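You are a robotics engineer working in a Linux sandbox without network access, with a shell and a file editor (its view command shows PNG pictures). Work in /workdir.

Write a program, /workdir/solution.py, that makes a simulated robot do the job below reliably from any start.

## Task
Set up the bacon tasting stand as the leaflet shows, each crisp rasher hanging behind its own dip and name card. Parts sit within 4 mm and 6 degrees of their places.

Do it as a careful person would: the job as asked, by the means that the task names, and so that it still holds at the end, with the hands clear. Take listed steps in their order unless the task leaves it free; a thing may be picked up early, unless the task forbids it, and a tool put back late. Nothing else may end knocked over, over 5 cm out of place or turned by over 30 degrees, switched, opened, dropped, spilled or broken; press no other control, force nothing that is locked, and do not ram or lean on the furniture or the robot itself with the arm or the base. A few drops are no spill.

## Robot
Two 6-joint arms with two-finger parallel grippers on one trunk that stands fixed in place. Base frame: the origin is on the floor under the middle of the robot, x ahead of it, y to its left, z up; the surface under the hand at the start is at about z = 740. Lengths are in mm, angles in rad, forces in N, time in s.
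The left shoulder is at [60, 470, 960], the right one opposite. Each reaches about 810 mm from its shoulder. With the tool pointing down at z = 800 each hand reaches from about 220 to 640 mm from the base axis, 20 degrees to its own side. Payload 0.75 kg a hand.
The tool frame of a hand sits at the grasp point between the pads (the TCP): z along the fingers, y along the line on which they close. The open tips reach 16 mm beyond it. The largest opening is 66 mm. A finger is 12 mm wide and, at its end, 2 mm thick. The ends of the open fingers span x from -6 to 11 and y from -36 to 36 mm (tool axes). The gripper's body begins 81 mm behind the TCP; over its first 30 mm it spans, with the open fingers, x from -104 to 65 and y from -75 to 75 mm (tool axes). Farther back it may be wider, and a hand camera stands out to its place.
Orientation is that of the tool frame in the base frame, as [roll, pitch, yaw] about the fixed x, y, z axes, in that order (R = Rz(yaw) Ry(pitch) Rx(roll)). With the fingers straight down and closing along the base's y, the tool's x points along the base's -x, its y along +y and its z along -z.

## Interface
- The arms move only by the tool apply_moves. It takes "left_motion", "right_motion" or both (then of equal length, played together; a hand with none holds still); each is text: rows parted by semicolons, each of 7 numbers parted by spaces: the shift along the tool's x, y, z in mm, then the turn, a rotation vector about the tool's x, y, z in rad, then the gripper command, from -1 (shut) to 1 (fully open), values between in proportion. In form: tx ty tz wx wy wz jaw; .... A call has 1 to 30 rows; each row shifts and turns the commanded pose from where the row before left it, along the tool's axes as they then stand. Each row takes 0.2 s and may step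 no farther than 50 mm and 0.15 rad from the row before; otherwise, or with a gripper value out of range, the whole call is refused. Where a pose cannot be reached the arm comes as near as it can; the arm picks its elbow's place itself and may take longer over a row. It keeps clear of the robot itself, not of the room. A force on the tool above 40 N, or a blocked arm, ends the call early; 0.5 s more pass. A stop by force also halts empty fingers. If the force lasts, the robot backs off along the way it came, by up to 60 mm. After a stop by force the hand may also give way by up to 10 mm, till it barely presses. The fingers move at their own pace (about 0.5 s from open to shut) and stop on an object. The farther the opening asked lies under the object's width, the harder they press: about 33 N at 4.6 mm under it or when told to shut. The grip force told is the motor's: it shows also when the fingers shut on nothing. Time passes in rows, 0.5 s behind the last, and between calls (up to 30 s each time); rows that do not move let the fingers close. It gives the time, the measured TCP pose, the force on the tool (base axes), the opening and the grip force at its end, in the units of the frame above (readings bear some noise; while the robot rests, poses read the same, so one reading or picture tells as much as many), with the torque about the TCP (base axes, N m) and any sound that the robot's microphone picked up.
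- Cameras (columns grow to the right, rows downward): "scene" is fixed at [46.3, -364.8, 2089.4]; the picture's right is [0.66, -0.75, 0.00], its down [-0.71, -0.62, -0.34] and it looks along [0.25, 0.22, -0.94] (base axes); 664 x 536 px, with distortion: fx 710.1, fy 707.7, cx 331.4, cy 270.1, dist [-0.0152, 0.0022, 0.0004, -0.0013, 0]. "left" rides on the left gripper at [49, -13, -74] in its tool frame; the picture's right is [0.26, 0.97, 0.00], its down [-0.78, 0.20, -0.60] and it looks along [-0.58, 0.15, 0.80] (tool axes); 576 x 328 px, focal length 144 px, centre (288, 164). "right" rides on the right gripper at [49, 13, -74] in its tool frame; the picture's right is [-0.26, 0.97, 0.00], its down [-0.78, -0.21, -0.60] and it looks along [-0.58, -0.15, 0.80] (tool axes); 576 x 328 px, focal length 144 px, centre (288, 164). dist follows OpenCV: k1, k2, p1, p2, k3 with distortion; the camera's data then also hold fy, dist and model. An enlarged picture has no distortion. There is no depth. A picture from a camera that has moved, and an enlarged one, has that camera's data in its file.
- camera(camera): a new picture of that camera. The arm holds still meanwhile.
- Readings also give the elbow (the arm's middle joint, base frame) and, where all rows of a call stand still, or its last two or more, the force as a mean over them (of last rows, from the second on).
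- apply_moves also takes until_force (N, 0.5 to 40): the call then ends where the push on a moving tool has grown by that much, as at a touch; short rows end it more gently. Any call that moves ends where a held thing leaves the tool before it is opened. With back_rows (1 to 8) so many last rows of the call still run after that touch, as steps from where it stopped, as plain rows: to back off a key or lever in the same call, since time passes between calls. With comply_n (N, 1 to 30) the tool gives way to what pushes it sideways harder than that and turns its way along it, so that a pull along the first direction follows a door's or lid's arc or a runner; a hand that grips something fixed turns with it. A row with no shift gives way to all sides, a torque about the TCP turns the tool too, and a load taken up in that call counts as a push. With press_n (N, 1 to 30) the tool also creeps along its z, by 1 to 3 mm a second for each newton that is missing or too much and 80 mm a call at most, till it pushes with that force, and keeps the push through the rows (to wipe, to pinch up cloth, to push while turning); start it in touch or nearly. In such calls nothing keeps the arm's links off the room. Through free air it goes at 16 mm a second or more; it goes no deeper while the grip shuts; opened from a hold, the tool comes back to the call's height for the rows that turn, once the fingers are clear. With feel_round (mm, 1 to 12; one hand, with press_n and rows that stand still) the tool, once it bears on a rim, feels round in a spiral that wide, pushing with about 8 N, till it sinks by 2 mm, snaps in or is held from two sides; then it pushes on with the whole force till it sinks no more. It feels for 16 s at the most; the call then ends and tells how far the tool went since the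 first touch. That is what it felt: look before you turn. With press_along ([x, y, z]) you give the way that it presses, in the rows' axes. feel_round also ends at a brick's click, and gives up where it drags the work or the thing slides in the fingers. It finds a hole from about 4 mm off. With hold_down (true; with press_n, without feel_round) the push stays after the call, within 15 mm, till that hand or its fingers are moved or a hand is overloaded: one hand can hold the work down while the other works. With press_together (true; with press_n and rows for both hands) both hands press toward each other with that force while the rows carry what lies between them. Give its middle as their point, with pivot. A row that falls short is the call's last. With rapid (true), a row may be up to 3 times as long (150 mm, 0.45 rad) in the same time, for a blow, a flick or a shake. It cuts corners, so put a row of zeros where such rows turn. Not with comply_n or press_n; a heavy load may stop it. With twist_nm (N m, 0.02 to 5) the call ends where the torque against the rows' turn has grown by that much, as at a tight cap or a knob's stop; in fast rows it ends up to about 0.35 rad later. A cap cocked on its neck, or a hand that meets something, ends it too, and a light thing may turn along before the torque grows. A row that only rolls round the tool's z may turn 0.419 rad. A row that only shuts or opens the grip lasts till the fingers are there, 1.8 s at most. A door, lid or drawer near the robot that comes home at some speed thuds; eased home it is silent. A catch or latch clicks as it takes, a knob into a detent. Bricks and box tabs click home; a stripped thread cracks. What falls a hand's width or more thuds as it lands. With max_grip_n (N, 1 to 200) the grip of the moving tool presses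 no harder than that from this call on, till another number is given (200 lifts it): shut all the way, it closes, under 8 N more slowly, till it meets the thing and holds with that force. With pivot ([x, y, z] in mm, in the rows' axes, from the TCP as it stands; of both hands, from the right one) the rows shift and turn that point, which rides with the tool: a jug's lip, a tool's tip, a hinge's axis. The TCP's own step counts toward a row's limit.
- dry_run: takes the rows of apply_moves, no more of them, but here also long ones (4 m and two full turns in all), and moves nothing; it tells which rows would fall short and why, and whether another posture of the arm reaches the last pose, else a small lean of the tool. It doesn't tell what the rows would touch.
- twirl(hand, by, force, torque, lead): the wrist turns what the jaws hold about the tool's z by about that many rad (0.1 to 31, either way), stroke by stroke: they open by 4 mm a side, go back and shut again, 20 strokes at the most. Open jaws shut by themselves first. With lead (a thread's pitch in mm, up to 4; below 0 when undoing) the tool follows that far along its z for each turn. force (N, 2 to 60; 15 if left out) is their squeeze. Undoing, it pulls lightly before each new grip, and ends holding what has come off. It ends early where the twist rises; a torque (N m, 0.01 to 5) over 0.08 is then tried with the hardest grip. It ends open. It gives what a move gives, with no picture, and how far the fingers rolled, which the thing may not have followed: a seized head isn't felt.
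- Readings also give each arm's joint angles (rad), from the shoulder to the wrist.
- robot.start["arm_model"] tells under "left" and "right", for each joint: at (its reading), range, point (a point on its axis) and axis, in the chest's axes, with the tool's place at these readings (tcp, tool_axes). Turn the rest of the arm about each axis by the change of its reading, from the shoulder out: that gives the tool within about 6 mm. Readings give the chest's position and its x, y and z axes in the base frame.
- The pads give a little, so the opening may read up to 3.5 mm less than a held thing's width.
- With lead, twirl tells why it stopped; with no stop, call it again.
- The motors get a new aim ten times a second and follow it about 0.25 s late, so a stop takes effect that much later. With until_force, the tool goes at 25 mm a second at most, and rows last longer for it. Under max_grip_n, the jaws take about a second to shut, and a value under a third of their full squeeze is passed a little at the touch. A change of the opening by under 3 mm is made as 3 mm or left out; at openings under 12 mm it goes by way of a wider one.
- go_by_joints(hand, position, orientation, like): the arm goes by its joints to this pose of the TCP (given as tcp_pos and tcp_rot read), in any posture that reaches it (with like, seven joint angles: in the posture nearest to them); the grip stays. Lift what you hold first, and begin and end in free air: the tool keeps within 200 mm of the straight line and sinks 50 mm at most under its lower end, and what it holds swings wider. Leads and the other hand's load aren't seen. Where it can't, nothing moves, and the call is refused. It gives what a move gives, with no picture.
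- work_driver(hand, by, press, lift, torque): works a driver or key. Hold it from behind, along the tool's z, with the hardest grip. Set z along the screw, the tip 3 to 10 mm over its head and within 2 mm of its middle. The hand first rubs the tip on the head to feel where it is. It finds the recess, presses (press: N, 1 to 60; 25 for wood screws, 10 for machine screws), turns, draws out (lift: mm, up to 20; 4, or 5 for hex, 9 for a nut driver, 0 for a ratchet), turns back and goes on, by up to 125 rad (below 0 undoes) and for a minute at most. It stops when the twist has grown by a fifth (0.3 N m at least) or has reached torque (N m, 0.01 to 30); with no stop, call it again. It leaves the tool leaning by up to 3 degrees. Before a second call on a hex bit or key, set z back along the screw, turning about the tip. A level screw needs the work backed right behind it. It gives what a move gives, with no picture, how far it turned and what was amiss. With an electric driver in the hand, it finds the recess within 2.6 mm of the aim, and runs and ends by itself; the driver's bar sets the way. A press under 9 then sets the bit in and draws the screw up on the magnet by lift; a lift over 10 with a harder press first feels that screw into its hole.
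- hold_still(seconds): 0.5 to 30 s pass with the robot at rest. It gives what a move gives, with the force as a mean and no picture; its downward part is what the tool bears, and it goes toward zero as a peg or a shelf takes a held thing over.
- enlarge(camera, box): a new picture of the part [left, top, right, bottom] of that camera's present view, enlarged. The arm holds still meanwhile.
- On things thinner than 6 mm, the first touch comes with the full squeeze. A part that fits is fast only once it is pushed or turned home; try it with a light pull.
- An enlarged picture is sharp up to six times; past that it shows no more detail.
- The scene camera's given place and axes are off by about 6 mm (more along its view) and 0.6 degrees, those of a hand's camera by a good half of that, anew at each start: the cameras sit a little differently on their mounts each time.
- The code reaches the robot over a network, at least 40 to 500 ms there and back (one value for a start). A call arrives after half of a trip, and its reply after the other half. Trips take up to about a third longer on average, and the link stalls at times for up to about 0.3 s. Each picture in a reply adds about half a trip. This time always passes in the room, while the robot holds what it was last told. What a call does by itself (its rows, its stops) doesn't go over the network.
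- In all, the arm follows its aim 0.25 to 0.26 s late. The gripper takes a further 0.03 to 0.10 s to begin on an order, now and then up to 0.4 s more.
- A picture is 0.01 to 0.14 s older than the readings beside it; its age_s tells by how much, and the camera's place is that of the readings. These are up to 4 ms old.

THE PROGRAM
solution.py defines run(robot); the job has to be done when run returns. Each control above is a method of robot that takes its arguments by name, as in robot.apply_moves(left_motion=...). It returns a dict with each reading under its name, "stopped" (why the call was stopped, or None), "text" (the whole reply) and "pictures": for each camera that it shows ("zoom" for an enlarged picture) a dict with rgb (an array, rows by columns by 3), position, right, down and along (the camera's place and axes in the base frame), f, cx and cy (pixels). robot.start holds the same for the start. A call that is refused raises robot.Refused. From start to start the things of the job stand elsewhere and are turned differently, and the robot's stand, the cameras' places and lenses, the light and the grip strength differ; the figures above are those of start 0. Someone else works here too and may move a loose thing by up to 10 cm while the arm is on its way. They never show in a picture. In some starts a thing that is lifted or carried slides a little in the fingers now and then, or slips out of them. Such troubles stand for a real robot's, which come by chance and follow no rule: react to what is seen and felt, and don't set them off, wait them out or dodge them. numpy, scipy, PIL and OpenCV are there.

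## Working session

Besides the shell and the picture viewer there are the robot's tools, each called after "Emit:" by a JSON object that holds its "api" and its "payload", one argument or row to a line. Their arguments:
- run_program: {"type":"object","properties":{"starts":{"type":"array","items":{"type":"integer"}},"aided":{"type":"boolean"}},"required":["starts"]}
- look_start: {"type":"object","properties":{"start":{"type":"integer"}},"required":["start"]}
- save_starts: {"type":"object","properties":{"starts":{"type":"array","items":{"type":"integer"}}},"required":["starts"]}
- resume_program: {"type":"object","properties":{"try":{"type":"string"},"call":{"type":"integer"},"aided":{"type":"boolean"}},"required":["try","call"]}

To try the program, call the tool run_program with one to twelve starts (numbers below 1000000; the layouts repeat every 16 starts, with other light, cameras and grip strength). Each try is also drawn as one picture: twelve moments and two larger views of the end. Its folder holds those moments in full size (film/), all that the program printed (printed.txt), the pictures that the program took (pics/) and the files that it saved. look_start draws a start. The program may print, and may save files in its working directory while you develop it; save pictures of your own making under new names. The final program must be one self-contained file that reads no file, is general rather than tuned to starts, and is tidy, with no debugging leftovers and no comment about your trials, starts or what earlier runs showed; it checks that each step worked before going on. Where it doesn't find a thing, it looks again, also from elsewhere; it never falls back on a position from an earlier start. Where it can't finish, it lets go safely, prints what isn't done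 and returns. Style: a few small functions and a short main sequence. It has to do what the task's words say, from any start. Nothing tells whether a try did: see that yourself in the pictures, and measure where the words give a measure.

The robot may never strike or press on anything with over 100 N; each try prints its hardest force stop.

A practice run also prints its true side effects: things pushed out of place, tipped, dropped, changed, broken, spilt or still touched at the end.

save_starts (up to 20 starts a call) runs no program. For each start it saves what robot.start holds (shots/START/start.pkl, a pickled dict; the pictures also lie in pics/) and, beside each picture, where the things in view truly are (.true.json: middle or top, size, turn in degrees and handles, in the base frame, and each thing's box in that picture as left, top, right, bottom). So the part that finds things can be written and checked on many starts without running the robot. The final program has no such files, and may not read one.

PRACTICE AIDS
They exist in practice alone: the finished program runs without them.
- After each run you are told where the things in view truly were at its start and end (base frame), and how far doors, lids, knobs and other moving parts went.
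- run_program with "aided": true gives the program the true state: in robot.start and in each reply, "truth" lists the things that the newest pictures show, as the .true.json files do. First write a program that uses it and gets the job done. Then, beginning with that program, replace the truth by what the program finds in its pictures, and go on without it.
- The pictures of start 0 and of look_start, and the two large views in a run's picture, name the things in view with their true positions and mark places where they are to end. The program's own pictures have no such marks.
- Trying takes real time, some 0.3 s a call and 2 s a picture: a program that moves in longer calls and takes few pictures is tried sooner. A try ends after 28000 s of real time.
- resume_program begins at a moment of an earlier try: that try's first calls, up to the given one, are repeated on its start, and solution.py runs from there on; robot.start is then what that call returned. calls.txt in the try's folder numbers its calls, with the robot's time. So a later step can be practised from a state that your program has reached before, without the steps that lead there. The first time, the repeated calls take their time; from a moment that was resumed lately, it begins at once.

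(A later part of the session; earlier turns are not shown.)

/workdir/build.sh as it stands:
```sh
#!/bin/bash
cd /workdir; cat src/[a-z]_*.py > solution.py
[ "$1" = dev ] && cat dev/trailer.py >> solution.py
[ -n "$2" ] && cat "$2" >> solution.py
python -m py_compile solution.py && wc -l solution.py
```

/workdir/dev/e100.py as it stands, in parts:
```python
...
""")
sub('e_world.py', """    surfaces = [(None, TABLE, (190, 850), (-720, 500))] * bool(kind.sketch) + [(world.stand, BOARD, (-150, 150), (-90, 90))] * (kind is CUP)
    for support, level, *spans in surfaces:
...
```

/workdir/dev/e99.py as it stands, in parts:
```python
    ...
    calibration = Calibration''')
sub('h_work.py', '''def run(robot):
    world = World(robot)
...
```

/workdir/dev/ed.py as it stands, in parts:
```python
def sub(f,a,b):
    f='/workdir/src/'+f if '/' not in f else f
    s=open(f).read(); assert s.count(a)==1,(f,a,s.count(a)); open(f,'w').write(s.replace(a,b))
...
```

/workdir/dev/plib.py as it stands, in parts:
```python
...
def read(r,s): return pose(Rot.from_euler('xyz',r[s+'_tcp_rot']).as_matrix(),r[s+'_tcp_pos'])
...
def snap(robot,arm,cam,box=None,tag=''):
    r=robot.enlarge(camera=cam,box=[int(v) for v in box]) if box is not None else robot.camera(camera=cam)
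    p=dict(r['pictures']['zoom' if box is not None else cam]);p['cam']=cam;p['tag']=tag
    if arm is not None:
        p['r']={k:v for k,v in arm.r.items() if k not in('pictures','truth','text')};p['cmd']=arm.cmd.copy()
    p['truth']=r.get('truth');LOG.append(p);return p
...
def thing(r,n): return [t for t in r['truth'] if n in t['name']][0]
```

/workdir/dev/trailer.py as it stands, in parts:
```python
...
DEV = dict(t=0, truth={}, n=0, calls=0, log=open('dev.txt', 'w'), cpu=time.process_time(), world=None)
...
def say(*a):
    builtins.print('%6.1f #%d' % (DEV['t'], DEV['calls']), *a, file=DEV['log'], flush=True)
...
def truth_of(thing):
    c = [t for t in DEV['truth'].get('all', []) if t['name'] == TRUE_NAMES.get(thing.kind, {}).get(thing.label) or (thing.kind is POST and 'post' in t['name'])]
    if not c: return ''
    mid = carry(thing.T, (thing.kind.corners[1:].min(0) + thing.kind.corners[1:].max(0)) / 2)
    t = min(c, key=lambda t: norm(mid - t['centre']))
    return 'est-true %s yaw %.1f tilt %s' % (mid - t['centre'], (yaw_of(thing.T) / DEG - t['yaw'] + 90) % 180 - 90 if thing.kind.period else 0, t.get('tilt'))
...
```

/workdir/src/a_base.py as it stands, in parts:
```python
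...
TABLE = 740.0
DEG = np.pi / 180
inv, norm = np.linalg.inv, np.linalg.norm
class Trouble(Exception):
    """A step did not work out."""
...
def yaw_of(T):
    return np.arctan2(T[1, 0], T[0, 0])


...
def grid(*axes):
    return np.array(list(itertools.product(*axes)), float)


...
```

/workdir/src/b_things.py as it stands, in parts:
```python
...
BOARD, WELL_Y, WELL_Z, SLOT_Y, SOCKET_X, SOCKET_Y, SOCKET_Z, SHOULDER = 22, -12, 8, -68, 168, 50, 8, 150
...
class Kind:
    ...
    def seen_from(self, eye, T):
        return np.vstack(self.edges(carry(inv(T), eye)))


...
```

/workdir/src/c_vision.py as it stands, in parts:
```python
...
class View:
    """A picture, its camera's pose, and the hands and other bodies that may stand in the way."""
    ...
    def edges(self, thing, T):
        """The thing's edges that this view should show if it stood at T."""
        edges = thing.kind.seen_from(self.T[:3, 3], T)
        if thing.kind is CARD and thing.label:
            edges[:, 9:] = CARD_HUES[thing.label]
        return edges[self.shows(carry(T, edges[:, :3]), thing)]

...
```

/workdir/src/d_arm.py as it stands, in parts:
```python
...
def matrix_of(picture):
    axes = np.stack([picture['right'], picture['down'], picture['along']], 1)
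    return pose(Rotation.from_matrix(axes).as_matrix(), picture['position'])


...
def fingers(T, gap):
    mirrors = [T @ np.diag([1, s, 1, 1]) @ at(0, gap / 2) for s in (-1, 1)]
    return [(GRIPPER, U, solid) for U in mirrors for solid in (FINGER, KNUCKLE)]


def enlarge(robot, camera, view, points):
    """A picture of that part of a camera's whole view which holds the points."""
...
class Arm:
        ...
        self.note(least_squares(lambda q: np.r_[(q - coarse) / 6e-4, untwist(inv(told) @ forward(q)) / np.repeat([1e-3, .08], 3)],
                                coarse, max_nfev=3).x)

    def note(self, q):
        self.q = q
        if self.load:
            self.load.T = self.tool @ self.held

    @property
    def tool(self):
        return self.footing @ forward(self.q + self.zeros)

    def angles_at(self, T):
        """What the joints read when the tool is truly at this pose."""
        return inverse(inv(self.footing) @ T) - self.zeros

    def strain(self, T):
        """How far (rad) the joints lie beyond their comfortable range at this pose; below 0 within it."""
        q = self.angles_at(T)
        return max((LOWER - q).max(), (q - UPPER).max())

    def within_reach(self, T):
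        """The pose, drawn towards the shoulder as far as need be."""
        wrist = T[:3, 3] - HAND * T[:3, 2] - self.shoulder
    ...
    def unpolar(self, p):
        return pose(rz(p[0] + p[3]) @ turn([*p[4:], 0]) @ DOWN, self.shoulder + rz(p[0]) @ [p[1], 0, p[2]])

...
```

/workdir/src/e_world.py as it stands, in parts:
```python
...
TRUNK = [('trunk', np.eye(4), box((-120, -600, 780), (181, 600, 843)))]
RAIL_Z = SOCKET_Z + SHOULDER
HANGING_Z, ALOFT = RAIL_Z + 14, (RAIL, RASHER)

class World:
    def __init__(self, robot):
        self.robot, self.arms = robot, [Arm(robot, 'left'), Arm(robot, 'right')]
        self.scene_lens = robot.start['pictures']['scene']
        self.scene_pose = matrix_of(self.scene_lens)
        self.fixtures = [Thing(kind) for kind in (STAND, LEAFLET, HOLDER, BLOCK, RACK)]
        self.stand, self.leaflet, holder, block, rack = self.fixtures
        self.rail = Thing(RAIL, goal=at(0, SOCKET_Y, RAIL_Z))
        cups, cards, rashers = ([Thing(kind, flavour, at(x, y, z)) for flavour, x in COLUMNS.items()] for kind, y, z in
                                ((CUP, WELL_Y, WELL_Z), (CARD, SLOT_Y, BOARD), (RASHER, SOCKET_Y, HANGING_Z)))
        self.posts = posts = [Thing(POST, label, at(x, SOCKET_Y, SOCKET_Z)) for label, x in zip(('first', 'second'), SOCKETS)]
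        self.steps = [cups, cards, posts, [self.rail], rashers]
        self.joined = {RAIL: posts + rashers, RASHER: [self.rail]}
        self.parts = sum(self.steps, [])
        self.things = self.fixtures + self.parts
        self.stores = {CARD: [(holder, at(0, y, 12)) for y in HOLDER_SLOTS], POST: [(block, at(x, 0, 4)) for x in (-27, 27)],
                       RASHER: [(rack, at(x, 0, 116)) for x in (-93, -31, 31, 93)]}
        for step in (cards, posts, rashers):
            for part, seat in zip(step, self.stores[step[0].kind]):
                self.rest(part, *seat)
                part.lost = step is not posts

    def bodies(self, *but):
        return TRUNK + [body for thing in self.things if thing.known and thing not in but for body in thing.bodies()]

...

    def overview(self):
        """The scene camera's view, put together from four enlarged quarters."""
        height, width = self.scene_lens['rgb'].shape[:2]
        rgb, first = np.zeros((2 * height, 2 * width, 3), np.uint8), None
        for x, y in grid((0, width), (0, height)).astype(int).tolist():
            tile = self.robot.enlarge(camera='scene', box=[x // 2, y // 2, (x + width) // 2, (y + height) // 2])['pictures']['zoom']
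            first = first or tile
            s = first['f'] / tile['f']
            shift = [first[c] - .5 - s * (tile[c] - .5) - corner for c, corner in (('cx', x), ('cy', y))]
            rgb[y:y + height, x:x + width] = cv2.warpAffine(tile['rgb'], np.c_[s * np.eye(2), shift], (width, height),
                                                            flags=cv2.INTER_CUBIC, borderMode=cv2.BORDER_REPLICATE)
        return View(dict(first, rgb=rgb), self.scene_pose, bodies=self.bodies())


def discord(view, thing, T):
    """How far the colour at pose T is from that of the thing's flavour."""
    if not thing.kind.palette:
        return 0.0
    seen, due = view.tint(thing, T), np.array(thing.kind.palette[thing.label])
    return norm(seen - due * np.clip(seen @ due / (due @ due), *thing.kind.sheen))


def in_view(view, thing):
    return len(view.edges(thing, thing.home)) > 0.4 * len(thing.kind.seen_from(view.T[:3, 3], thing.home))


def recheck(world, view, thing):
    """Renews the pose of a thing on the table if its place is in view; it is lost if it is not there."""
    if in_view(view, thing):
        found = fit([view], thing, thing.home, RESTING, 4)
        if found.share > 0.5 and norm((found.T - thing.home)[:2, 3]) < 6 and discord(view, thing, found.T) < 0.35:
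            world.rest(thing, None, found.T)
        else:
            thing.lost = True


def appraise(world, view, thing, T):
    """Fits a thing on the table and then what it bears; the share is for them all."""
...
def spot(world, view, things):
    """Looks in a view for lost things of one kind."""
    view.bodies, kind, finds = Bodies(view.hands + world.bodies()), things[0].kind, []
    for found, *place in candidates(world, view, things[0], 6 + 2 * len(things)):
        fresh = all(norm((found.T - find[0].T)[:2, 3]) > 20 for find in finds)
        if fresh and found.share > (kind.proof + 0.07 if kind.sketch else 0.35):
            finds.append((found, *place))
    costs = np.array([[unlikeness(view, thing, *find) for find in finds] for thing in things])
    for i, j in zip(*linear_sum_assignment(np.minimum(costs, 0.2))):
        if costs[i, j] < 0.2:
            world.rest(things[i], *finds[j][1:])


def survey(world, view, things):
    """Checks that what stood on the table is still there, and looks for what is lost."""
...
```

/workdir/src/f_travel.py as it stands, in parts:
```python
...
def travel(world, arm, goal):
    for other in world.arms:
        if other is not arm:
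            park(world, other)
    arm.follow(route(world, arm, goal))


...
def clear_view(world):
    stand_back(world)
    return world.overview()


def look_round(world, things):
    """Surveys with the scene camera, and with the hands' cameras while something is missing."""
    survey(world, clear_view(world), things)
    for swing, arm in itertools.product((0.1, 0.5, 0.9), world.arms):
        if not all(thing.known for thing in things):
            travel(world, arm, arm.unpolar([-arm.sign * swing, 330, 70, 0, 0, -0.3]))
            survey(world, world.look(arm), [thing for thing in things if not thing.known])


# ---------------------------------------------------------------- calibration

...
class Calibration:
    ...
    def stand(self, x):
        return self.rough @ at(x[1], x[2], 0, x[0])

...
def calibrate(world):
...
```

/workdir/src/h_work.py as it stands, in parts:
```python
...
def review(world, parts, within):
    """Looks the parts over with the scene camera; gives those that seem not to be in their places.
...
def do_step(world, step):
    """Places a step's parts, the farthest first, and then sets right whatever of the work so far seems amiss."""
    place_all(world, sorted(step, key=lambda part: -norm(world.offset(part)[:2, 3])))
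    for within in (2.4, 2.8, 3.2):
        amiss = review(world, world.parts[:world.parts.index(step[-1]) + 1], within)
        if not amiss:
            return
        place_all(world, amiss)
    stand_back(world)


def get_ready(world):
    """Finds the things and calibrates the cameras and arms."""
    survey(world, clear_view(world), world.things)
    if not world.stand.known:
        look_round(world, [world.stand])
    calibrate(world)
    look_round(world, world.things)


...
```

```bash
cd /workdir/dev; cat ed.py; python - <<'E'
from ed import *
sub('e_world.py',"""        self.scene_pose = matrix_of(self.scene_lens)
""","""        self.scene_pose, self.empty_places = matrix_of(self.scene_lens), []
""")
sub('e_world.py',"""    def bodies(self, *but):
        return TRUNK""","""    @property
    def overlooked(self):
        \"\"\"Whether the scene camera looks down on the work steeply and from near by; if not, the hands' cameras stand in.\"\"\"
        sight = self.scene_pose[:3, 3] - MIDDLE
        return 0.6 * norm(sight) < sight[2] and norm(sight) < 1600

    def bodies(self, *but):
        return TRUNK""")
sub('e_world.py',"RAIL_Z = SOCKET_Z + SHOULDER\n","MIDDLE, RAIL_Z = (420, -100, TABLE), SOCKET_Z + SHOULDER\n")
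s=open('../src/e_world.py').read()
a=s.index('    def overview(self):');b=s.index('def discord(')
s=s[:a]+'''    def overview(self, arm=None):
        """The view of the scene camera, or of a hand's, put together from four enlarged quarters."""
        camera, lens = (arm.side, arm.snap()) if arm else ('scene', self.scene_lens)
        height, width = lens['rgb'].shape[:2]
        rgb, first = np.zeros((2 * height, 2 * width, 3), np.uint8), None
        for x, y in grid((0, width), (0, height)).astype(int).tolist():
            tile = self.robot.enlarge(camera=camera, box=[x // 2, y // 2, (x + width) // 2, (y + height) // 2])['pictures']['zoom']
            first = first or tile
            s = first['f'] / tile['f']
            shift = [first[c] - .5 - s * (tile[c] - .5) - corner for c, corner in (('cx', x), ('cy', y))]
            rgb[y:y + height, x:x + width] = cv2.warpAffine(tile['rgb'], np.c_[s * np.eye(2), shift], (width, height),
                                                            flags=cv2.INTER_CUBIC, borderMode=cv2.BORDER_REPLICATE)
        T, hands = (arm.tool @ arm.mount, fingers(arm.tool, arm.gap)) if arm else (self.scene_pose, [])
        return View(dict(first, rgb=rgb), T, hands, self.bodies())


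'''+s[b:]
open('../src/e_world.py','w').write(s)
sub('e_world.py',"""def in_view(view, thing):
    return len(view.edges(thing, thing.home)) > 0.4 * len(thing.kind.seen_from(view.T[:3, 3], thing.home))
""","""def in_view(view, thing, T=None):
    \"\"\"Whether a view shows enough of a thing, in its seat or at pose T; a hand's camera must also be near it.\"\"\"
    T = thing.home if T is None else T
    close = not view.hands or norm((T - view.T)[:2, 3]) < 330 + thing.kind.radius
    return close and len(view.edges(thing, T)) > 0.4 * len(thing.kind.seen_from(view.T[:3, 3], T))
""")
sub('e_world.py',"""        if fresh and found.share > (kind.proof + 0.07 if kind.sketch else 0.35):
""","""        disproved = sum(other is kind and norm((found.T - T)[:2, 3]) < 15 for other, T in world.empty_places) > 1
        plain = not view.hands or in_view(view, things[0], found.T)
        if fresh and plain and not disproved and found.share > (kind.proof + 0.07 if kind.sketch else 0.35):
""")
sub('h_work.py',"""        thing.lost = True
        raise Trouble('%s is not where it was' % thing)
""","""        thing.lost = True
        world.empty_places += [(thing.kind, thing.T)] * (not thing.support)
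        raise Trouble('%s is not where it was' % thing)
""")
s=open('../src/f_travel.py').read()
a=s.index('def look_round(');b=s.index('# ---------------------------------------------------------------- calibration')
s=s[:a]+'''def outlooks(world):
    """One view of the table after another, the most telling first."""
    if world.overlooked:
        yield clear_view(world)
    for arm, swing in itertools.product(world.arms[::-1], (0.9, 0.4, -0.1)):
        travel(world, arm, arm.unpolar([-arm.sign * swing, 330, 70, 0, 0, -0.3]))
        yield world.overview(arm)
    if not world.overlooked:
        yield clear_view(world)


def look_round(world, things):
    """Surveys from one outlook after another till all these things have been seen."""
    for view in outlooks(world):
        survey(world, view, things)
        things = [thing for thing in things if not thing.known or view.hands and not thing.support and not in_view(view, thing)]
        if not things:
            return


'''+s[b:]
open('../src/f_travel.py','w').write(s)
sub('h_work.py',"""    survey(world, clear_view(world), world.things)
    if not world.stand.known:
        look_round(world, [world.stand])
    calibrate(world)
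""","""    if world.overlooked:
        survey(world, clear_view(world), world.things)
    if not world.stand.known:
        look_round(world, [fixture for fixture in world.fixtures if not fixture.known])
    calibrate(world)
""")
sub('h_work.py',"""        amiss = review(world, world.parts[:world.parts.index(step[-1]) + 1], within)
        if not amiss:
            return
""","""        amiss = world.overlooked and review(world, world.parts[:world.parts.index(step[-1]) + 1], within)
        if not amiss:
            break
""")
E
cat > short.py <<'E'
DEV['calpics'] = False
_ov = World.overview
def _wov(s, arm=None):
    v = _ov(s, arm)
    if arm: v.handpose = (arm.tool, arm.gap)
    return v
World.overview = _wov
def do_step(world, step):
    for t in world.things: say('FINAL', t, t.known, t.T[:3, 3], round(yaw_of(t.T) / DEG), truth_of(t))
    open('/workdir/dev/short.py').read()
    raise Exception('enough')
E
cd ..; ./build.sh dev dev/short.py
```

```text
def sub(f,a,b):
    f='/workdir/src/'+f if '/' not in f else f
    s=open(f).read(); assert s.count(a)==1,(f,a,s.count(a)); open(f,'w').write(s.replace(a,b))
def swap(f,a,b,new):
    f='/workdir/src/'+f
    s=open(f).read(); i=s.index(a); j=s.index(b,i) if b else len(s); open(f,'w').write(s[:i]+new+s[j:])
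1752 solution.py
```

```bash
cd /workdir; sed -i '/short.py/d' dev/short.py; cat >> dev/short.py <<'E'
_run2 = run
def run(robot):
    _run2(robot)
    raise RuntimeError('development build: start-up only, not a solution')
E
./build.sh dev dev/short.py
```

```text
1755 solution.py
```

Emit:
{"api": "run_program", "payload": {
  "starts": [139,140],
  "aided": true
}}

```text
start 139: the program crashed; ended at 325 s after 157 calls; force stops 0; side effects: none; picture: runs/050_start139/film.png
truly, at the start (base frame, mm): walnut tasting stand middle [399.0, -165.0, 758.0], turned -94.0 degrees; brass post middle [216.0, 134.0, 829.0], turned -91.0 degrees; brass post middle [214.0, 80.0, 829.0], turned -91.0 degrees; bacon rail middle [536.0, -164.0, 747.0], turned -90.0 degrees; crisp maple rasher middle [434.0, -485.0, 815.0], turned 27.0 degrees; mustard cup middle [648.0, 195.0, 758.0], turned 26.0 degrees; maple name card middle [437.0, 118.0, 774.0], turned -85.0 degrees; crisp pepper rasher middle [324.0, -542.0, 815.0], turned 27.0 degrees; barbecue sauce cup middle [488.0, 205.0, 758.0], turned -96.0 degrees; pepper name card middle [341.0, 110.0, 774.0], turned -85.0 degrees; crisp chilli rasher middle [489.0, -457.0, 815.0], turned 27.0 degrees; ketchup cup middle [250.0, 214.0, 758.0], turned 115.0 degrees; chilli name card middle [389.0, 114.0, 774.0], turned -85.0 degrees; crisp herb rasher middle [379.0, -514.0, 815.0], turned 27.0 degrees; herb dip cup middle [338.0, 248.0, 758.0], turned 57.0 degrees; herb name card middle [294.0, 106.0, 774.0], turned -85.0 degrees
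truly, at the end (base frame, mm): walnut tasting stand middle [399.0, -165.0, 758.0], turned -94.0 degrees; brass post middle [216.0, 134.0, 829.0], turned -91.0 degrees; brass post middle [214.0, 80.0, 829.0], turned -91.0 degrees; bacon rail middle [536.0, -164.0, 747.0], turned -90.0 degrees; crisp maple rasher middle [434.0, -485.0, 815.0], turned 27.0 degrees; mustard cup middle [648.0, 195.0, 758.0], turned 26.0 degrees; maple name card middle [437.0, 118.0, 774.0], turned -85.0 degrees; crisp pepper rasher middle [324.0, -542.0, 815.0], turned 27.0 degrees; barbecue sauce cup middle [488.0, 205.0, 758.0], turned -96.0 degrees; crisp chilli rasher middle [489.0, -457.0, 815.0], turned 27.0 degrees; ketchup cup middle [250.0, 214.0, 758.0], turned 115.0 degrees; chilli name card middle [389.0, 114.0, 774.0], turned -85.0 degrees; crisp herb rasher middle [379.0, -514.0, 815.0], turned 27.0 degrees; herb dip cup middle [338.0, 248.0, 758.0], turned 57.0 degrees; herb name card middle [294.0, 106.0, 774.0], turned -85.0 degrees; grate leg middle [287.0, 854.0, 778.0], turned -90.0 degrees
323 Exception('enough')
Traceback (most recent call last):
  File "solution.py", line 1755, in run
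    raise RuntimeError('development build: start-up only, not a solution')
RuntimeError: development build: start-up only, not a solution

start 140: the program crashed; ended at 377 s after 171 calls; force stops 0; side effects: none; picture: runs/050_start140/film.png
truly, at the start (base frame, mm): walnut tasting stand middle [441.0, -215.0, 758.0], turned -93.0 degrees; brass post middle [258.0, -10.0, 829.0], turned -108.0 degrees; brass post middle [241.0, -61.0, 829.0], turned -108.0 degrees; bacon rail middle [272.0, -321.0, 747.0], turned 75.0 degrees; crisp maple rasher middle [385.0, -578.0, 815.0], turned -7.0 degrees; mustard cup middle [588.0, 71.0, 758.0], turned 111.0 degrees; maple name card middle [505.0, 38.0, 774.0], turned -89.0 degrees; crisp pepper rasher middle [262.0, -563.0, 815.0], turned -7.0 degrees; barbecue sauce cup middle [404.0, 206.0, 758.0], turned 50.0 degrees; pepper name card middle [409.0, 36.0, 774.0], turned -89.0 degrees; crisp chilli rasher middle [447.0, -586.0, 815.0], turned -7.0 degrees; ketchup cup middle [239.0, 157.0, 758.0], turned 84.0 degrees; chilli name card middle [457.0, 37.0, 774.0], turned -89.0 degrees; crisp herb rasher middle [324.0, -571.0, 815.0], turned -7.0 degrees; herb dip cup middle [346.0, 120.0, 758.0], turned 104.0 degrees; herb name card middle [361.0, 35.0, 774.0], turned -89.0 degrees
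truly, at the end (base frame, mm): walnut tasting stand middle [441.0, -215.0, 758.0], turned -93.0 degrees; brass post middle [258.0, -10.0, 829.0], turned -108.0 degrees; brass post middle [241.0, -61.0, 829.0], turned -108.0 degrees; bacon rail middle [272.0, -321.0, 747.0], turned 75.0 degrees; crisp maple rasher middle [385.0, -578.0, 815.0], turned -7.0 degrees; mustard cup middle [588.0, 71.0, 758.0], turned 111.0 degrees; maple name card middle [505.0, 38.0, 774.0], turned -89.0 degrees; crisp pepper rasher middle [262.0, -563.0, 815.0], turned -7.0 degrees; barbecue sauce cup middle [404.0, 206.0, 758.0], turned 50.0 degrees; pepper name card middle [409.0, 36.0, 774.0], turned -89.0 degrees; crisp chilli rasher middle [447.0, -586.0, 815.0], turned -7.0 degrees; ketchup cup middle [239.0, 157.0, 758.0], turned 84.0 degrees; chilli name card middle [457.0, 37.0, 774.0], turned -89.0 degrees; crisp herb rasher middle [324.0, -571.0, 815.0], turned -7.0 degrees; herb dip cup middle [346.0, 120.0, 758.0], turned 104.0 degrees; herb name card middle [361.0, 35.0, 774.0], turned -89.0 degrees
375 Exception('enough')
Traceback (most recent call last):
  File "solution.py", line 1755, in run
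    raise RuntimeError('development build: start-up only, not a solution')
RuntimeError: development build: start-up only, not a solution
```

```bash
cd /workdir; ./build.sh; for d in runs/048*; do echo == $d; grep -v 'move z' $d/dev.txt | cut -c1-260; done
```

```text
1603 solution.py
== runs/048*grep: runs/048*/dev.txt: No such file or directory
```

```bash
cd /workdir; for d in runs/050*; do echo == $d; grep -v 'move z' $d/dev.txt | cut -c1-300; done; ls -la --time-style=full-iso runs/050_start139 | head -30
```

```text
== runs/050_start139
   0.0 #0 LOOK ROUND ['the stand', 'the leaflet'] [0. 0. 0. 0. 0. 0.]
  15.3 #8 SURVEY v001_survey lost ['the card holder', 'the rack'] 
      the stand est-true [ 4.9 -1.6  0. ] yaw -1.6 tilt 0
  35.1 #14 SURVEY v002_survey lost ['the card holder']
  47.1 #20 SURVEY v003_survey lost ['the card holder']
  66.7 #28 SURVEY v004_survey lost []
  80.2 #34   cal the stand 0.31 [18.5 -9.3 15.3] [0.2 0.3 1.2] cam [ -626.5 -1738.1  1955.2] f [1409] 
  80.2 #35   cal the gripper 0.95 [  59.8  767.6 1080.3] [ 127.7 -126.4    0.2] cam [  72.4  722.9 1151.2] f [316] 
  94.0 #38   cal the gripper 0.76 [180.8  75.  992.2] [138.7  77.5 -12.3] cam [ 193.4  146.7 1046.4] f [294] 
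  94.0 #41   cal the stand 0.88 [ 6.7 -3.2  9.4] [ 1.  -0.7  1.1] cam [ 193.6  146.7 1046.3] f [341, 600] 
 103.1 #44   cal the gripper 0.85 [ 89.  100.3 928.5] [  6.9 137.4 -36.9] cam [ 21.  110.7 948.9] f [294] 
 103.1 #47   cal the stand 0.70 [ 4.5 -9.5  0.7] [-1.   0.  -0.3] cam [ 21.  110.2 949.6] f [538, 498] 
 110.4 #51   cal the stand 0.96 [-3.9  3.  -1.7] [0.5 0.4 0.6] cam [383.1 -50.7 916. ] f [144, 387] 
 120.6 #56   cal the stand 0.82 [-4.3 -4.6 -4.2] [0.2 0.3 0.6] cam [380.6 240.7 913. ] f [464, 861] 
 127.5 #60   cal the stand 0.63 [ 2.9 -0.5  0.2] [ 0.1 -0.2 -0.2] cam [ 52.7 116.4 968.3] f [514, 861] 
 135.0 #64   cal the stand 0.78 [ 0.9  0.8 -2.7] [0.4 0.4 0.1] cam [471.4 161.7 954.4] f [363, 515] 
 143.7 #69   cal the stand 0.87 [0.1 1.5 1.3] [-0.  -0.2 -0. ] cam [ 411.   222.6 1075.5] f [356, 422] 
 151.4 #73   cal the stand 0.87 [ 0.  -0.7  0. ] [-0.   0.1  0. ] cam [272.9 -57.6 909.5] f [251, 367] 
 151.4 #74   cal the gripper 0.95 [  56.4 -764.8 1078.8] [-127.3 -126.4   -0.7] cam [  70.2 -721.7 1154.4] f [320] 
 177.0 #79   cal the gripper 0.93 [ 302.5 -323.2 1001.8] [-26.1 155.4  18.6] cam [ 235.1 -343.8 1054.4] f [310] 
 177.0 #82   cal the stand 0.94 [-3.5 15.7  4.5] [ 0.8  0.1 -0.8] cam [ 232.8 -344.4 1051.8] f [460, 364] 
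 185.4 #86   cal the stand 0.76 [-6.  -6.7 -1.6] [-0.6 -0.7  0.3] cam [ 312.4 -369.5  907.2] f [514, 164] 
 195.8 #91   cal the stand 0.88 [-3.8 -1.   2.5] [-0.2  0.2  0.2] cam [410.7   8.7 931.4] f [228, 257] 
 205.7 #96   cal the stand 0.81 [-2.5  1.5 -0.8] [-0.2 -0.3 -0.1] cam [ 539.2 -383.3  951.9] f [431, 274] 
 216.0 #101   cal the stand 0.89 [ 0.9 -1.1 -0.7] [-0.2 -0.2  0. ] cam [ 245.8 -242.8  924.1] f [328, 302] 
 227.9 #106   cal the stand 0.92 [-1.  -1.2  0.1] [ 0.1 -0.2 -0.1] cam [ 330.9 -173.8  963. ] f [262, 198] 
 235.4 #110   cal the stand 0.84 [-1.9 -0.2 -1.5] [-0.5  0.  -0.1] cam [ 158.  -158.2 1049.3] f [442, 398] 
 241.4 #114   cal the stand 0.86 [-0.2  0.2  0.2] [-0.   0.   0.1] cam [ 283.4 -443.3  995.3] f [590, 330] 
 241.4 #114 CALIBRATED (array([ 0.2,  0.2, -0.3, -1. ,  1.1,  0.3]), array([0.5, 0. , 0. ]), array([-1.6,  1.8,  4.4]), array([-0.2, -0.1,  0. ,  0.3,  0.5, -3. ])) (array([-0.6,  0.1, -0. ,  1.2,  1.3, -2. ]), array([ 0. ,  0.1, -0.1]), array([2.1, 4.4, 1.7]), array([ 0.2, -0.3, -0. , -0.1, -0.5, -
 241.4 #114 LOOK ROUND ['the stand', 'the leaflet'] [ 0.  0.  0. -0.  0.  0.]
 247.4 #120 SURVEY v005_survey lost ['the rack', 'the maple cup', 'the pepper cup', 'the chilli cup', 'the herb cup', 'the maple card', 'the pepper card', 'the chilli card', 'the herb card', 'the maple rasher', 'the pepper rasher', 'the chilli rasher', 'the herb rasher'] 
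      the stand est-true [-2.9 -0.6  0. ] yaw -0.1 tilt 0 
      the rail est-true [-3.1 -1.3  0. ] yaw 0.0 tilt 0
 271.1 #126 SURVEY v006_survey lost ['the rack', 'the maple cup', 'the pepper cup', 'the chilli cup', 'the herb cup', 'the maple card', 'the pepper card', 'the chilli card', 'the herb card', 'the maple rasher', 'the pepper rasher', 'the chilli rasher', 'the herb rasher']
 281.1 #132 SURVEY v007_survey lost ['the maple cup', 'the pepper cup', 'the chilli cup', 'the herb cup', 'the maple card', 'the pepper card', 'the chilli card', 'the herb card', 'the pepper rasher', 'the herb rasher']
 302.6 #140 SURVEY v008_survey lost ['the maple cup', 'the pepper rasher', 'the herb rasher'] 
      the pepper cup est-true [-2.1 -1.6  0. ] yaw 0.0 tilt 0 
      the chilli cup est-true [-2.5 -0.7  0. ] yaw 0.0 tilt 0 
      the herb cup est-true [-2.4 -0.7  0. ] yaw 0.0 tilt 0
 308.7 #146 SURVEY v009_survey lost ['the maple cup', 'the pepper rasher', 'the herb rasher']
 314.4 #152 SURVEY v010_survey lost ['the maple cup', 'the pepper rasher', 'the herb rasher']
 323.4 #157 SURVEY v011_survey lost ['the maple cup']
 323.4 #157 FINAL the stand True [ 396.1 -165.6  740. ] -94 est-true [-2.9 -0.6  0. ] yaw -0.1 tilt 0
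 323.4 #157 FINAL the leaflet True [ 587.5 -297.   740. ] -93 
 323.4 #157 FINAL the card holder True [361.  110.3 740. ] -85 
 323.4 #157 FINAL the post block True [211.9 106.1 740. ] 89 
 323.4 #157 FINAL the rack True [ 448.3 -477.1  740. ] 27 
 323.4 #157 FINAL the maple cup False [  0.  -0. 740.] 0 est-true [-648. -195.    0.] yaw 0.0 tilt 0
 323.4 #157 FINAL the pepper cup True [485.9 203.4 740. ] 0 est-true [-2.1 -1.6  0. ] yaw 0.0 tilt 0
 323.4 #157 FINAL the chilli cup True [247.5 213.3 740. ] 0 est-true [-2.5 -0.7  0. ] yaw 0.0 tilt 0
 323.4 #157 FINAL the herb cup True [335.6 247.3 740. ] 0 est-true [-2.4 -0.7  0. ] yaw 0.0 tilt 0
 323.4 #157 FINAL the maple card True [432.8 116.1 752. ] -85 est-true [-4.2 -1.9  0. ] yaw -0.3 tilt 0
 323.4 #157 FINAL the pepper card True [337.1 108.3 752. ] -85 est-true [-3.9 -1.7  0. ] yaw -0.3 tilt 0
 323.4 #157 FINAL the chilli card True [384.9 112.2 752. ] -85 
 323.4 #157 FINAL the herb card True [289.2 104.4 752. ] -85 est-true [-4.8 -1.6  0. ] yaw -0.3 tilt 0
 323.4 #157 FINAL the first post True [211.4  79.1 744. ] 89 est-true [-2.6 -0.9  0.5] yaw 0.0 tilt 0
 323.4 #157 FINAL the second post True [212.4 133.1 744. ] 89 est-true [-3.6 -0.9  0.5] yaw 0.0 tilt 0
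 323.4 #157 FINAL the rail True [ 532.9 -165.3  740. ] -90 est-true [-3.1 -1.3  0. ] yaw 0.0 tilt 0
 323.4 #157 FINAL the maple rasher True [ 420.7 -491.1  856. ] 27 est-true [-13.3  -6.1   0. ] yaw -0.1 tilt 0
 323.4 #157 FINAL the pepper rasher True [ 365.4 -519.2  856. ] 27 est-true [41.4 22.8  0. ] yaw -0.1 tilt 0
 323.4 #157 FINAL the chilli rasher True [ 476.  -463.1  856. ] 27 est-true [-13.   -6.1   0. ] yaw -0.1 tilt 0
 323.4 #157 FINAL the herb rasher True [ 531.3 -435.1  856. ] 27 est-true [152.3  78.9   0. ] yaw -0.1 tilt 0
 323.4 #157 PRINT Exception('enough')
 323.4 #157 END cpu 74
== runs/050_start140
   0.0 #0 LOOK ROUND ['the stand', 'the leaflet'] [0. 0. 0. 0. 0. 0.]
  16.5 #8 SURVEY v001_survey lost ['the rack'] 
      the stand est-true [-6.7  0.7  0. ] yaw -3.4 tilt 0
  37.5 #14 SURVEY v002_survey lost ['the rack']
  46.9 #20 SURVEY v003_survey lost ['the rack']
  67.8 #28 SURVEY v004_survey lost ['the rack']
  77.0 #34 SURVEY v005_survey lost ['the rack']
  86.2 #40 SURVEY v006_survey lost ['the rack']
  98.3 #45 SURVEY v007_survey lost ['the rack']
  98.3 #49   cal the stand 0.17 [ 3.8 -6.7 13.9] [-0.1 -1.3 -0.1] cam [-619.5 -734.6 2114.2] f [1409] 
  98.3 #50   cal the gripper 0.95 [  59.3  766.3 1079.9] [ 127.6 -125.9    1. ] cam [  70.9  722.2 1151.3] f [318] 
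 118.5 #53   cal the gripper 0.95 [188.7  78.1 999.3] [138.2  77.4 -11. ] cam [ 199.4  146.4 1048.3] f [292] 
 118.5 #56   cal the stand 0.82 [-9.7  8.  -6. ] [-2.3 -0.3  5. ] cam [ 199.9  146.5 1048.2] f [340, 621] 
 128.9 #61   cal the stand 0.66 [-7.9  9.8  0.3] [-0.9 -1.1  4.2] cam [ 21.1 113.5 948.4] f [607, 582] 
 136.6 #65   cal the stand 0.95 [-9.2 -0.3 -2.3] [-0.2  0.4  1.7] cam [384.2 -46.  921. ] f [175, 447] 
 147.2 #70   cal the stand 0.78 [-3.  -4.9 -1.9] [0.1 0.3 1.4] cam [387.5 240.8 916.1] f [562, 861] 
 154.4 #74   cal the stand 0.51 [ 0.3  0.1 -2.7] [-0.4  0.1 -0. ] cam [ 57.4 114.  968.2] f [667, 861] 
 162.5 #78   cal the stand 0.73 [ 1.4 -0.5 -1.5] [-0.1  0.2 -0.1] cam [474.3 163.5 958.1] f [422, 578] 
 172.1 #83   cal the stand 0.85 [0.4 0.7 0.5] [-0.1 -0.2 -0. ] cam [ 412.8  227.3 1074.6] f [382, 412] 
 180.2 #87   cal the stand 0.71 [ 0.6  0.2 -1.3] [-0.3 -0.  -0. ] cam [ 168.5   10.5 1017.5] f [478, 717] 
 180.2 #88   cal the gripper 0.95 [  59.5 -773.4 1075.8] [-127.3 -126.     0.1] cam [  71.5 -722.6 1153.5] f [321] 
 204.1 #93   cal the gripper 0.95 [ 319.2 -359.7  997.5] [-14.8 156.   15.9] cam [ 242.2 -373.8 1048.6] f [331] 
 204.1 #96   cal the stand 0.87 [-12.6  16.6   4.6] [-1.7  1.9 -1.5] cam [ 241.9 -373.7 1049.6] f [478, 433] 
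 213.0 #100   cal the stand 0.76 [-11.3  -3.1  -0.1] [-1.8  0.8  0.9] cam [ 325.6 -416.3  904.8] f [564, 201] 
 224.0 #105   cal the stand 0.78 [-2.5  8.5  5.1] [ 1.   0.5 -0.4] cam [470.7 -47.1 930.3] f [221, 248] 
 236.6 #110   cal the stand 0.78 [0.8 4.  3. ] [ 0.8 -0.7 -0.3] cam [ 448.6 -174.9  974.4] f [218, 255] 
 249.6 #115   cal the stand 0.83 [1.9 0.1 1.1] [-0.3  0.4  0.1] cam [ 267.4 -272.   923.9] f [310, 299] 
 259.2 #120   cal the stand 0.81 [ 0.3  0.3 -0.1] [-0.  -0.2  0. ] cam [ 357.1 -227.7  905. ] f [239, 144] 
 266.2 #124   cal the stand 0.96 [-1.3  0.2 -0.9] [-0. -0. -0.] cam [ 336.7 -198.9 1056.8] f [330, 294] 
 274.6 #128   cal the stand 0.93 [ 1.2  0.5 -0.3] [ 0.  -0.  -0.1] cam [ 342.8 -215.8  989.6] f [295, 294] 
 274.6 #128 CALIBRATED (array([-0.5,  0.7, -0.2,  0.6, -0.6,  1.6]), array([-0.1, -0.1,  0.2]), array([-0.1,  1.8,  4.8]), array([-0.1, -0.7, -0. ,  0.2, -0.1, -1.1])) (array([ 0. ,  0.4,  0.1, -0.8, -0.1, -2.8]), array([0.1, 0.1, 0. ]), array([-1.8, -0. , -4.6]), array([-0. , -0.6,  0. , -0.4,  0.2
 274.6 #128 LOOK ROUND ['the stand', 'the leaflet'] [ 0.  0. -0.  0.  0.  0.]
 283.5 #134 SURVEY v008_survey lost ['the rack', 'the maple cup', 'the pepper cup', 'the chilli cup', 'the herb cup', 'the maple card', 'the chilli card', 'the maple rasher', 'the pepper rasher', 'the chilli rasher', 'the herb rasher'] 
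      the stand est-true [ 0.2 -2.6  0. ] yaw -0.5 tilt 0 
      the rail est-true [-0.6 -0.9  0. ] yaw -0.3 tilt 0
 307.7 #140 SURVEY v009_survey lost ['the rack', 'the maple cup', 'the pepper cup', 'the chilli cup', 'the herb cup', 'the maple card', 'the chilli card', 'the maple rasher', 'the pepper rasher', 'the chilli rasher', 'the herb rasher']
 318.3 #146 SURVEY v010_survey lost ['the rack', 'the maple cup', 'the pepper cup', 'the chilli cup', 'the herb cup', 'the maple card', 'the chilli card', 'the maple rasher', 'the pepper rasher', 'the chilli rasher', 'the herb rasher']
 341.0 #154 SURVEY v011_survey lost ['the rack', 'the maple cup', 'the maple card', 'the maple rasher', 'the pepper rasher', 'the chilli rasher', 'the herb rasher'] 
      the pepper cup est-true [ 3.4 -1.8  0. ] yaw 0.0 tilt 0 
      the chilli cup est-true [ 1.2 -1.5  0. ] yaw 0.0 tilt 0 
      the herb cup est-true [ 1.9 -2.3  0. ] yaw 0.0 tilt 0
 351.2 #160 SURVEY v012_survey lost ['the rack', 'the maple cup', 'the maple card', 'the maple rasher', 'the pepper rasher', 'the chilli rasher', 'the herb rasher']
 361.7 #166 SURVEY v013_survey lost ['the rack', 'the maple cup', 'the maple card', 'the maple rasher', 'the pepper rasher', 'the chilli rasher', 'the herb rasher']
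 375.1 #171 SURVEY v014_survey lost ['the maple rasher', 'the chilli rasher'] 
      the maple cup est-true [22.2 12.1  0. ] yaw 0.0 tilt 0
 375.1 #171 FINAL the stand True [ 441.2 -217.6  740. ] -94 est-true [ 0.2 -2.6  0. ] yaw -0.5 tilt 0
 375.1 #171 FINAL the leaflet True [ 652.7 -276.2  740. ] -110 
 375.1 #171 FINAL the card holder True [434.1  37.3 740. ] 91 
 375.1 #171 FINAL the post block True [249.5 -36.2 740. ] 72 
 375.1 #171 FINAL the rack True [ 366.  -568.2  740. ] -8 
 375.1 #171 FINAL the maple cup True [610.2  83.1 740. ] 0 est-true [22.2 12.1  0. ] yaw 0.0 tilt 0
 375.1 #171 FINAL the pepper cup True [407.4 204.2 740. ] 0 est-true [ 3.4 -1.8  0. ] yaw 0.0 tilt 0
 375.1 #171 FINAL the chilli cup True [240.2 155.5 740. ] 0 est-true [ 1.2 -1.5  0. ] yaw 0.0 tilt 0
 375.1 #171 FINAL the herb cup True [347.9 117.7 740. ] 0 est-true [ 1.9 -2.3  0. ] yaw 0.0 tilt 0
 375.1 #171 FINAL the maple card True [506.1  38.9 752. ] 91 est-true [1.1 0.9 0. ] yaw 0.3 tilt 0
 375.1 #171 FINAL the pepper card True [410.1  36.8 752. ] 91 est-true [1.1 0.8 0. ] yaw 0.3 tilt 0
 375.1 #171 FINAL the chilli card True [458.1  37.9 752. ] 91 est-true [1.1 0.9 0. ] yaw 0.3 tilt 0
 375.1 #171 FINAL the herb card True [362.1  35.7 752. ] 91 est-true [1.1 0.7 0. ] yaw 0.3 tilt 0
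 375.1 #171 FINAL the first post True [241.1 -61.9 744. ] 72 est-true [ 0.1 -0.9  0.5] yaw 0.0 tilt 0
 375.1 #171 FINAL the second post True [257.8 -10.5 744. ] 72 est-true [-0.2 -0.5  0.5] yaw 0.0 tilt 0
 375.1 #171 FINAL the rail True [ 271.4 -321.9  740. ] 75 est-true [-0.6 -0.9  0. ] yaw -0.3 tilt 0
 375.1 #171 FINAL the maple rasher False [ 273.9 -554.9  856. ] -8 est-true [-111.1   23.1    0. ] yaw -1.3 tilt 0
 375.1 #171 FINAL the pepper rasher True [ 273.9 -554.9  856. ] -8 est-true [11.9  8.1  0. ] yaw -1.3 tilt 0
 375.1 #171 FINAL the chilli rasher False [ 396.6 -572.7  856. ] -8 est-true [-50.4  13.3   0. ] yaw -1.3 tilt 0
 375.1 #171 FINAL the herb rasher True [ 335.3 -563.8  856. ] -8 est-true [11.3  7.2  0. ] yaw -1.3 tilt 0
 375.1 #171 PRINT Exception('enough')
 375.1 #171 END cpu 100
total 13640
drwxr-xr-x   4 agent agent    4096 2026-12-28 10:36:37.917122002 +0000 .
drwxr-xr-x 132 agent agent    4096 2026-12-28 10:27:34.153099067 +0000 ..
-rw-r--r--   1 agent agent    3148 1970-01-01 00:00:00.000000000 +0000 calls.txt
-rw-r--r--   1 agent agent    6456 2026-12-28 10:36:16.797121111 +0000 dev.txt
drwxr-xr-x   2 agent agent    4096 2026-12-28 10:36:37.889122001 +0000 film
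-rw-r--r--   1 agent agent 1130747 1970-01-01 00:00:00.000000000 +0000 film.png
-rw-r--r--   1 agent agent   34267 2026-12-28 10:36:16.797121111 +0000 log.pkl
drwxr-xr-x   2 agent agent   12288 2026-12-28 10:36:15.592173397 +0000 pics
-rw-r--r--   1 agent agent     454 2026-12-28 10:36:16.797121111 +0000 printed.txt
-rw-r--r--   1 agent agent   88155 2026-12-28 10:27:34.128187028 +0000 solution.py
-rw-r--r--   1 agent agent   79925 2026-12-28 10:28:13.832988487 +0000 v001_survey.jpg
-rw-r--r--   1 agent agent 1005937 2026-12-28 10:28:13.861749657 +0000 v001_survey.pkl
-rw-r--r--   1 agent agent   76114 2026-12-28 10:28:43.849465306 +0000 v002_survey.jpg
-rw-r--r--   1 agent agent 1021799 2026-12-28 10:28:43.879166097 +0000 v002_survey.pkl
-rw-r--r--   1 agent agent   70170 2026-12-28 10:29:03.561922565 +0000 v003_survey.jpg
-rw-r--r--   1 agent agent 1016055 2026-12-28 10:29:03.588219064 +0000 v003_survey.pkl
-rw-r--r--   1 agent agent   67439 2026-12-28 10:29:33.190924348 +0000 v004_survey.jpg
-rw-r--r--   1 agent agent  915333 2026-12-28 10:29:33.216614886 +0000 v004_survey.pkl
-rw-r--r--   1 agent agent   83037 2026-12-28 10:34:25.566433341 +0000 v005_survey.jpg
-rw-r--r--   1 agent agent 1028705 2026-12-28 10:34:25.595307602 +0000 v005_survey.pkl
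-rw-r--r--   1 agent agent   74304 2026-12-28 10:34:58.018583982 +0000 v006_survey.jpg
-rw-r--r--   1 agent agent 1027174 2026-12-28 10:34:58.049394115 +0000 v006_survey.pkl
-rw-r--r--   1 agent agent   74208 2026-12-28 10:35:16.831760629 +0000 v007_survey.jpg
-rw-r--r--   1 agent agent 1026923 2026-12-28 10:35:16.859589149 +0000 v007_survey.pkl
-rw-r--r--   1 agent agent   68316 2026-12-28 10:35:43.658171536 +0000 v008_survey.jpg
-rw-r--r--   1 agent agent  909940 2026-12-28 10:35:43.685556826 +0000 v008_survey.pkl
-rw-r--r--   1 agent agent   77925 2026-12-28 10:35:53.634526602 +0000 v009_survey.jpg
-rw-r--r--   1 agent agent  974439 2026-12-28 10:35:53.662403682 +0000 v009_survey.pkl
-rw-r--r--   1 agent agent   74738 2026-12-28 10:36:03.888347246 +0000 v010_survey.jpg
```

```bash
cd /workdir; python - <<'E'
import cv2,numpy as np
fs=[f'runs/050_start139/v{n:03d}_survey.jpg' for n in (5,6,7,8)]+[f'runs/050_start140/v{n:03d}_survey.jpg' for n in (9,10,11,12)]
ims=[cv2.resize(cv2.imread(f),(864,492)) for f in fs]
cv2.imwrite('tmp/a.png',np.vstack([np.hstack(ims[i:i+2]) for i in range(0,8,2)]))
E
```

```text
(no output)
```

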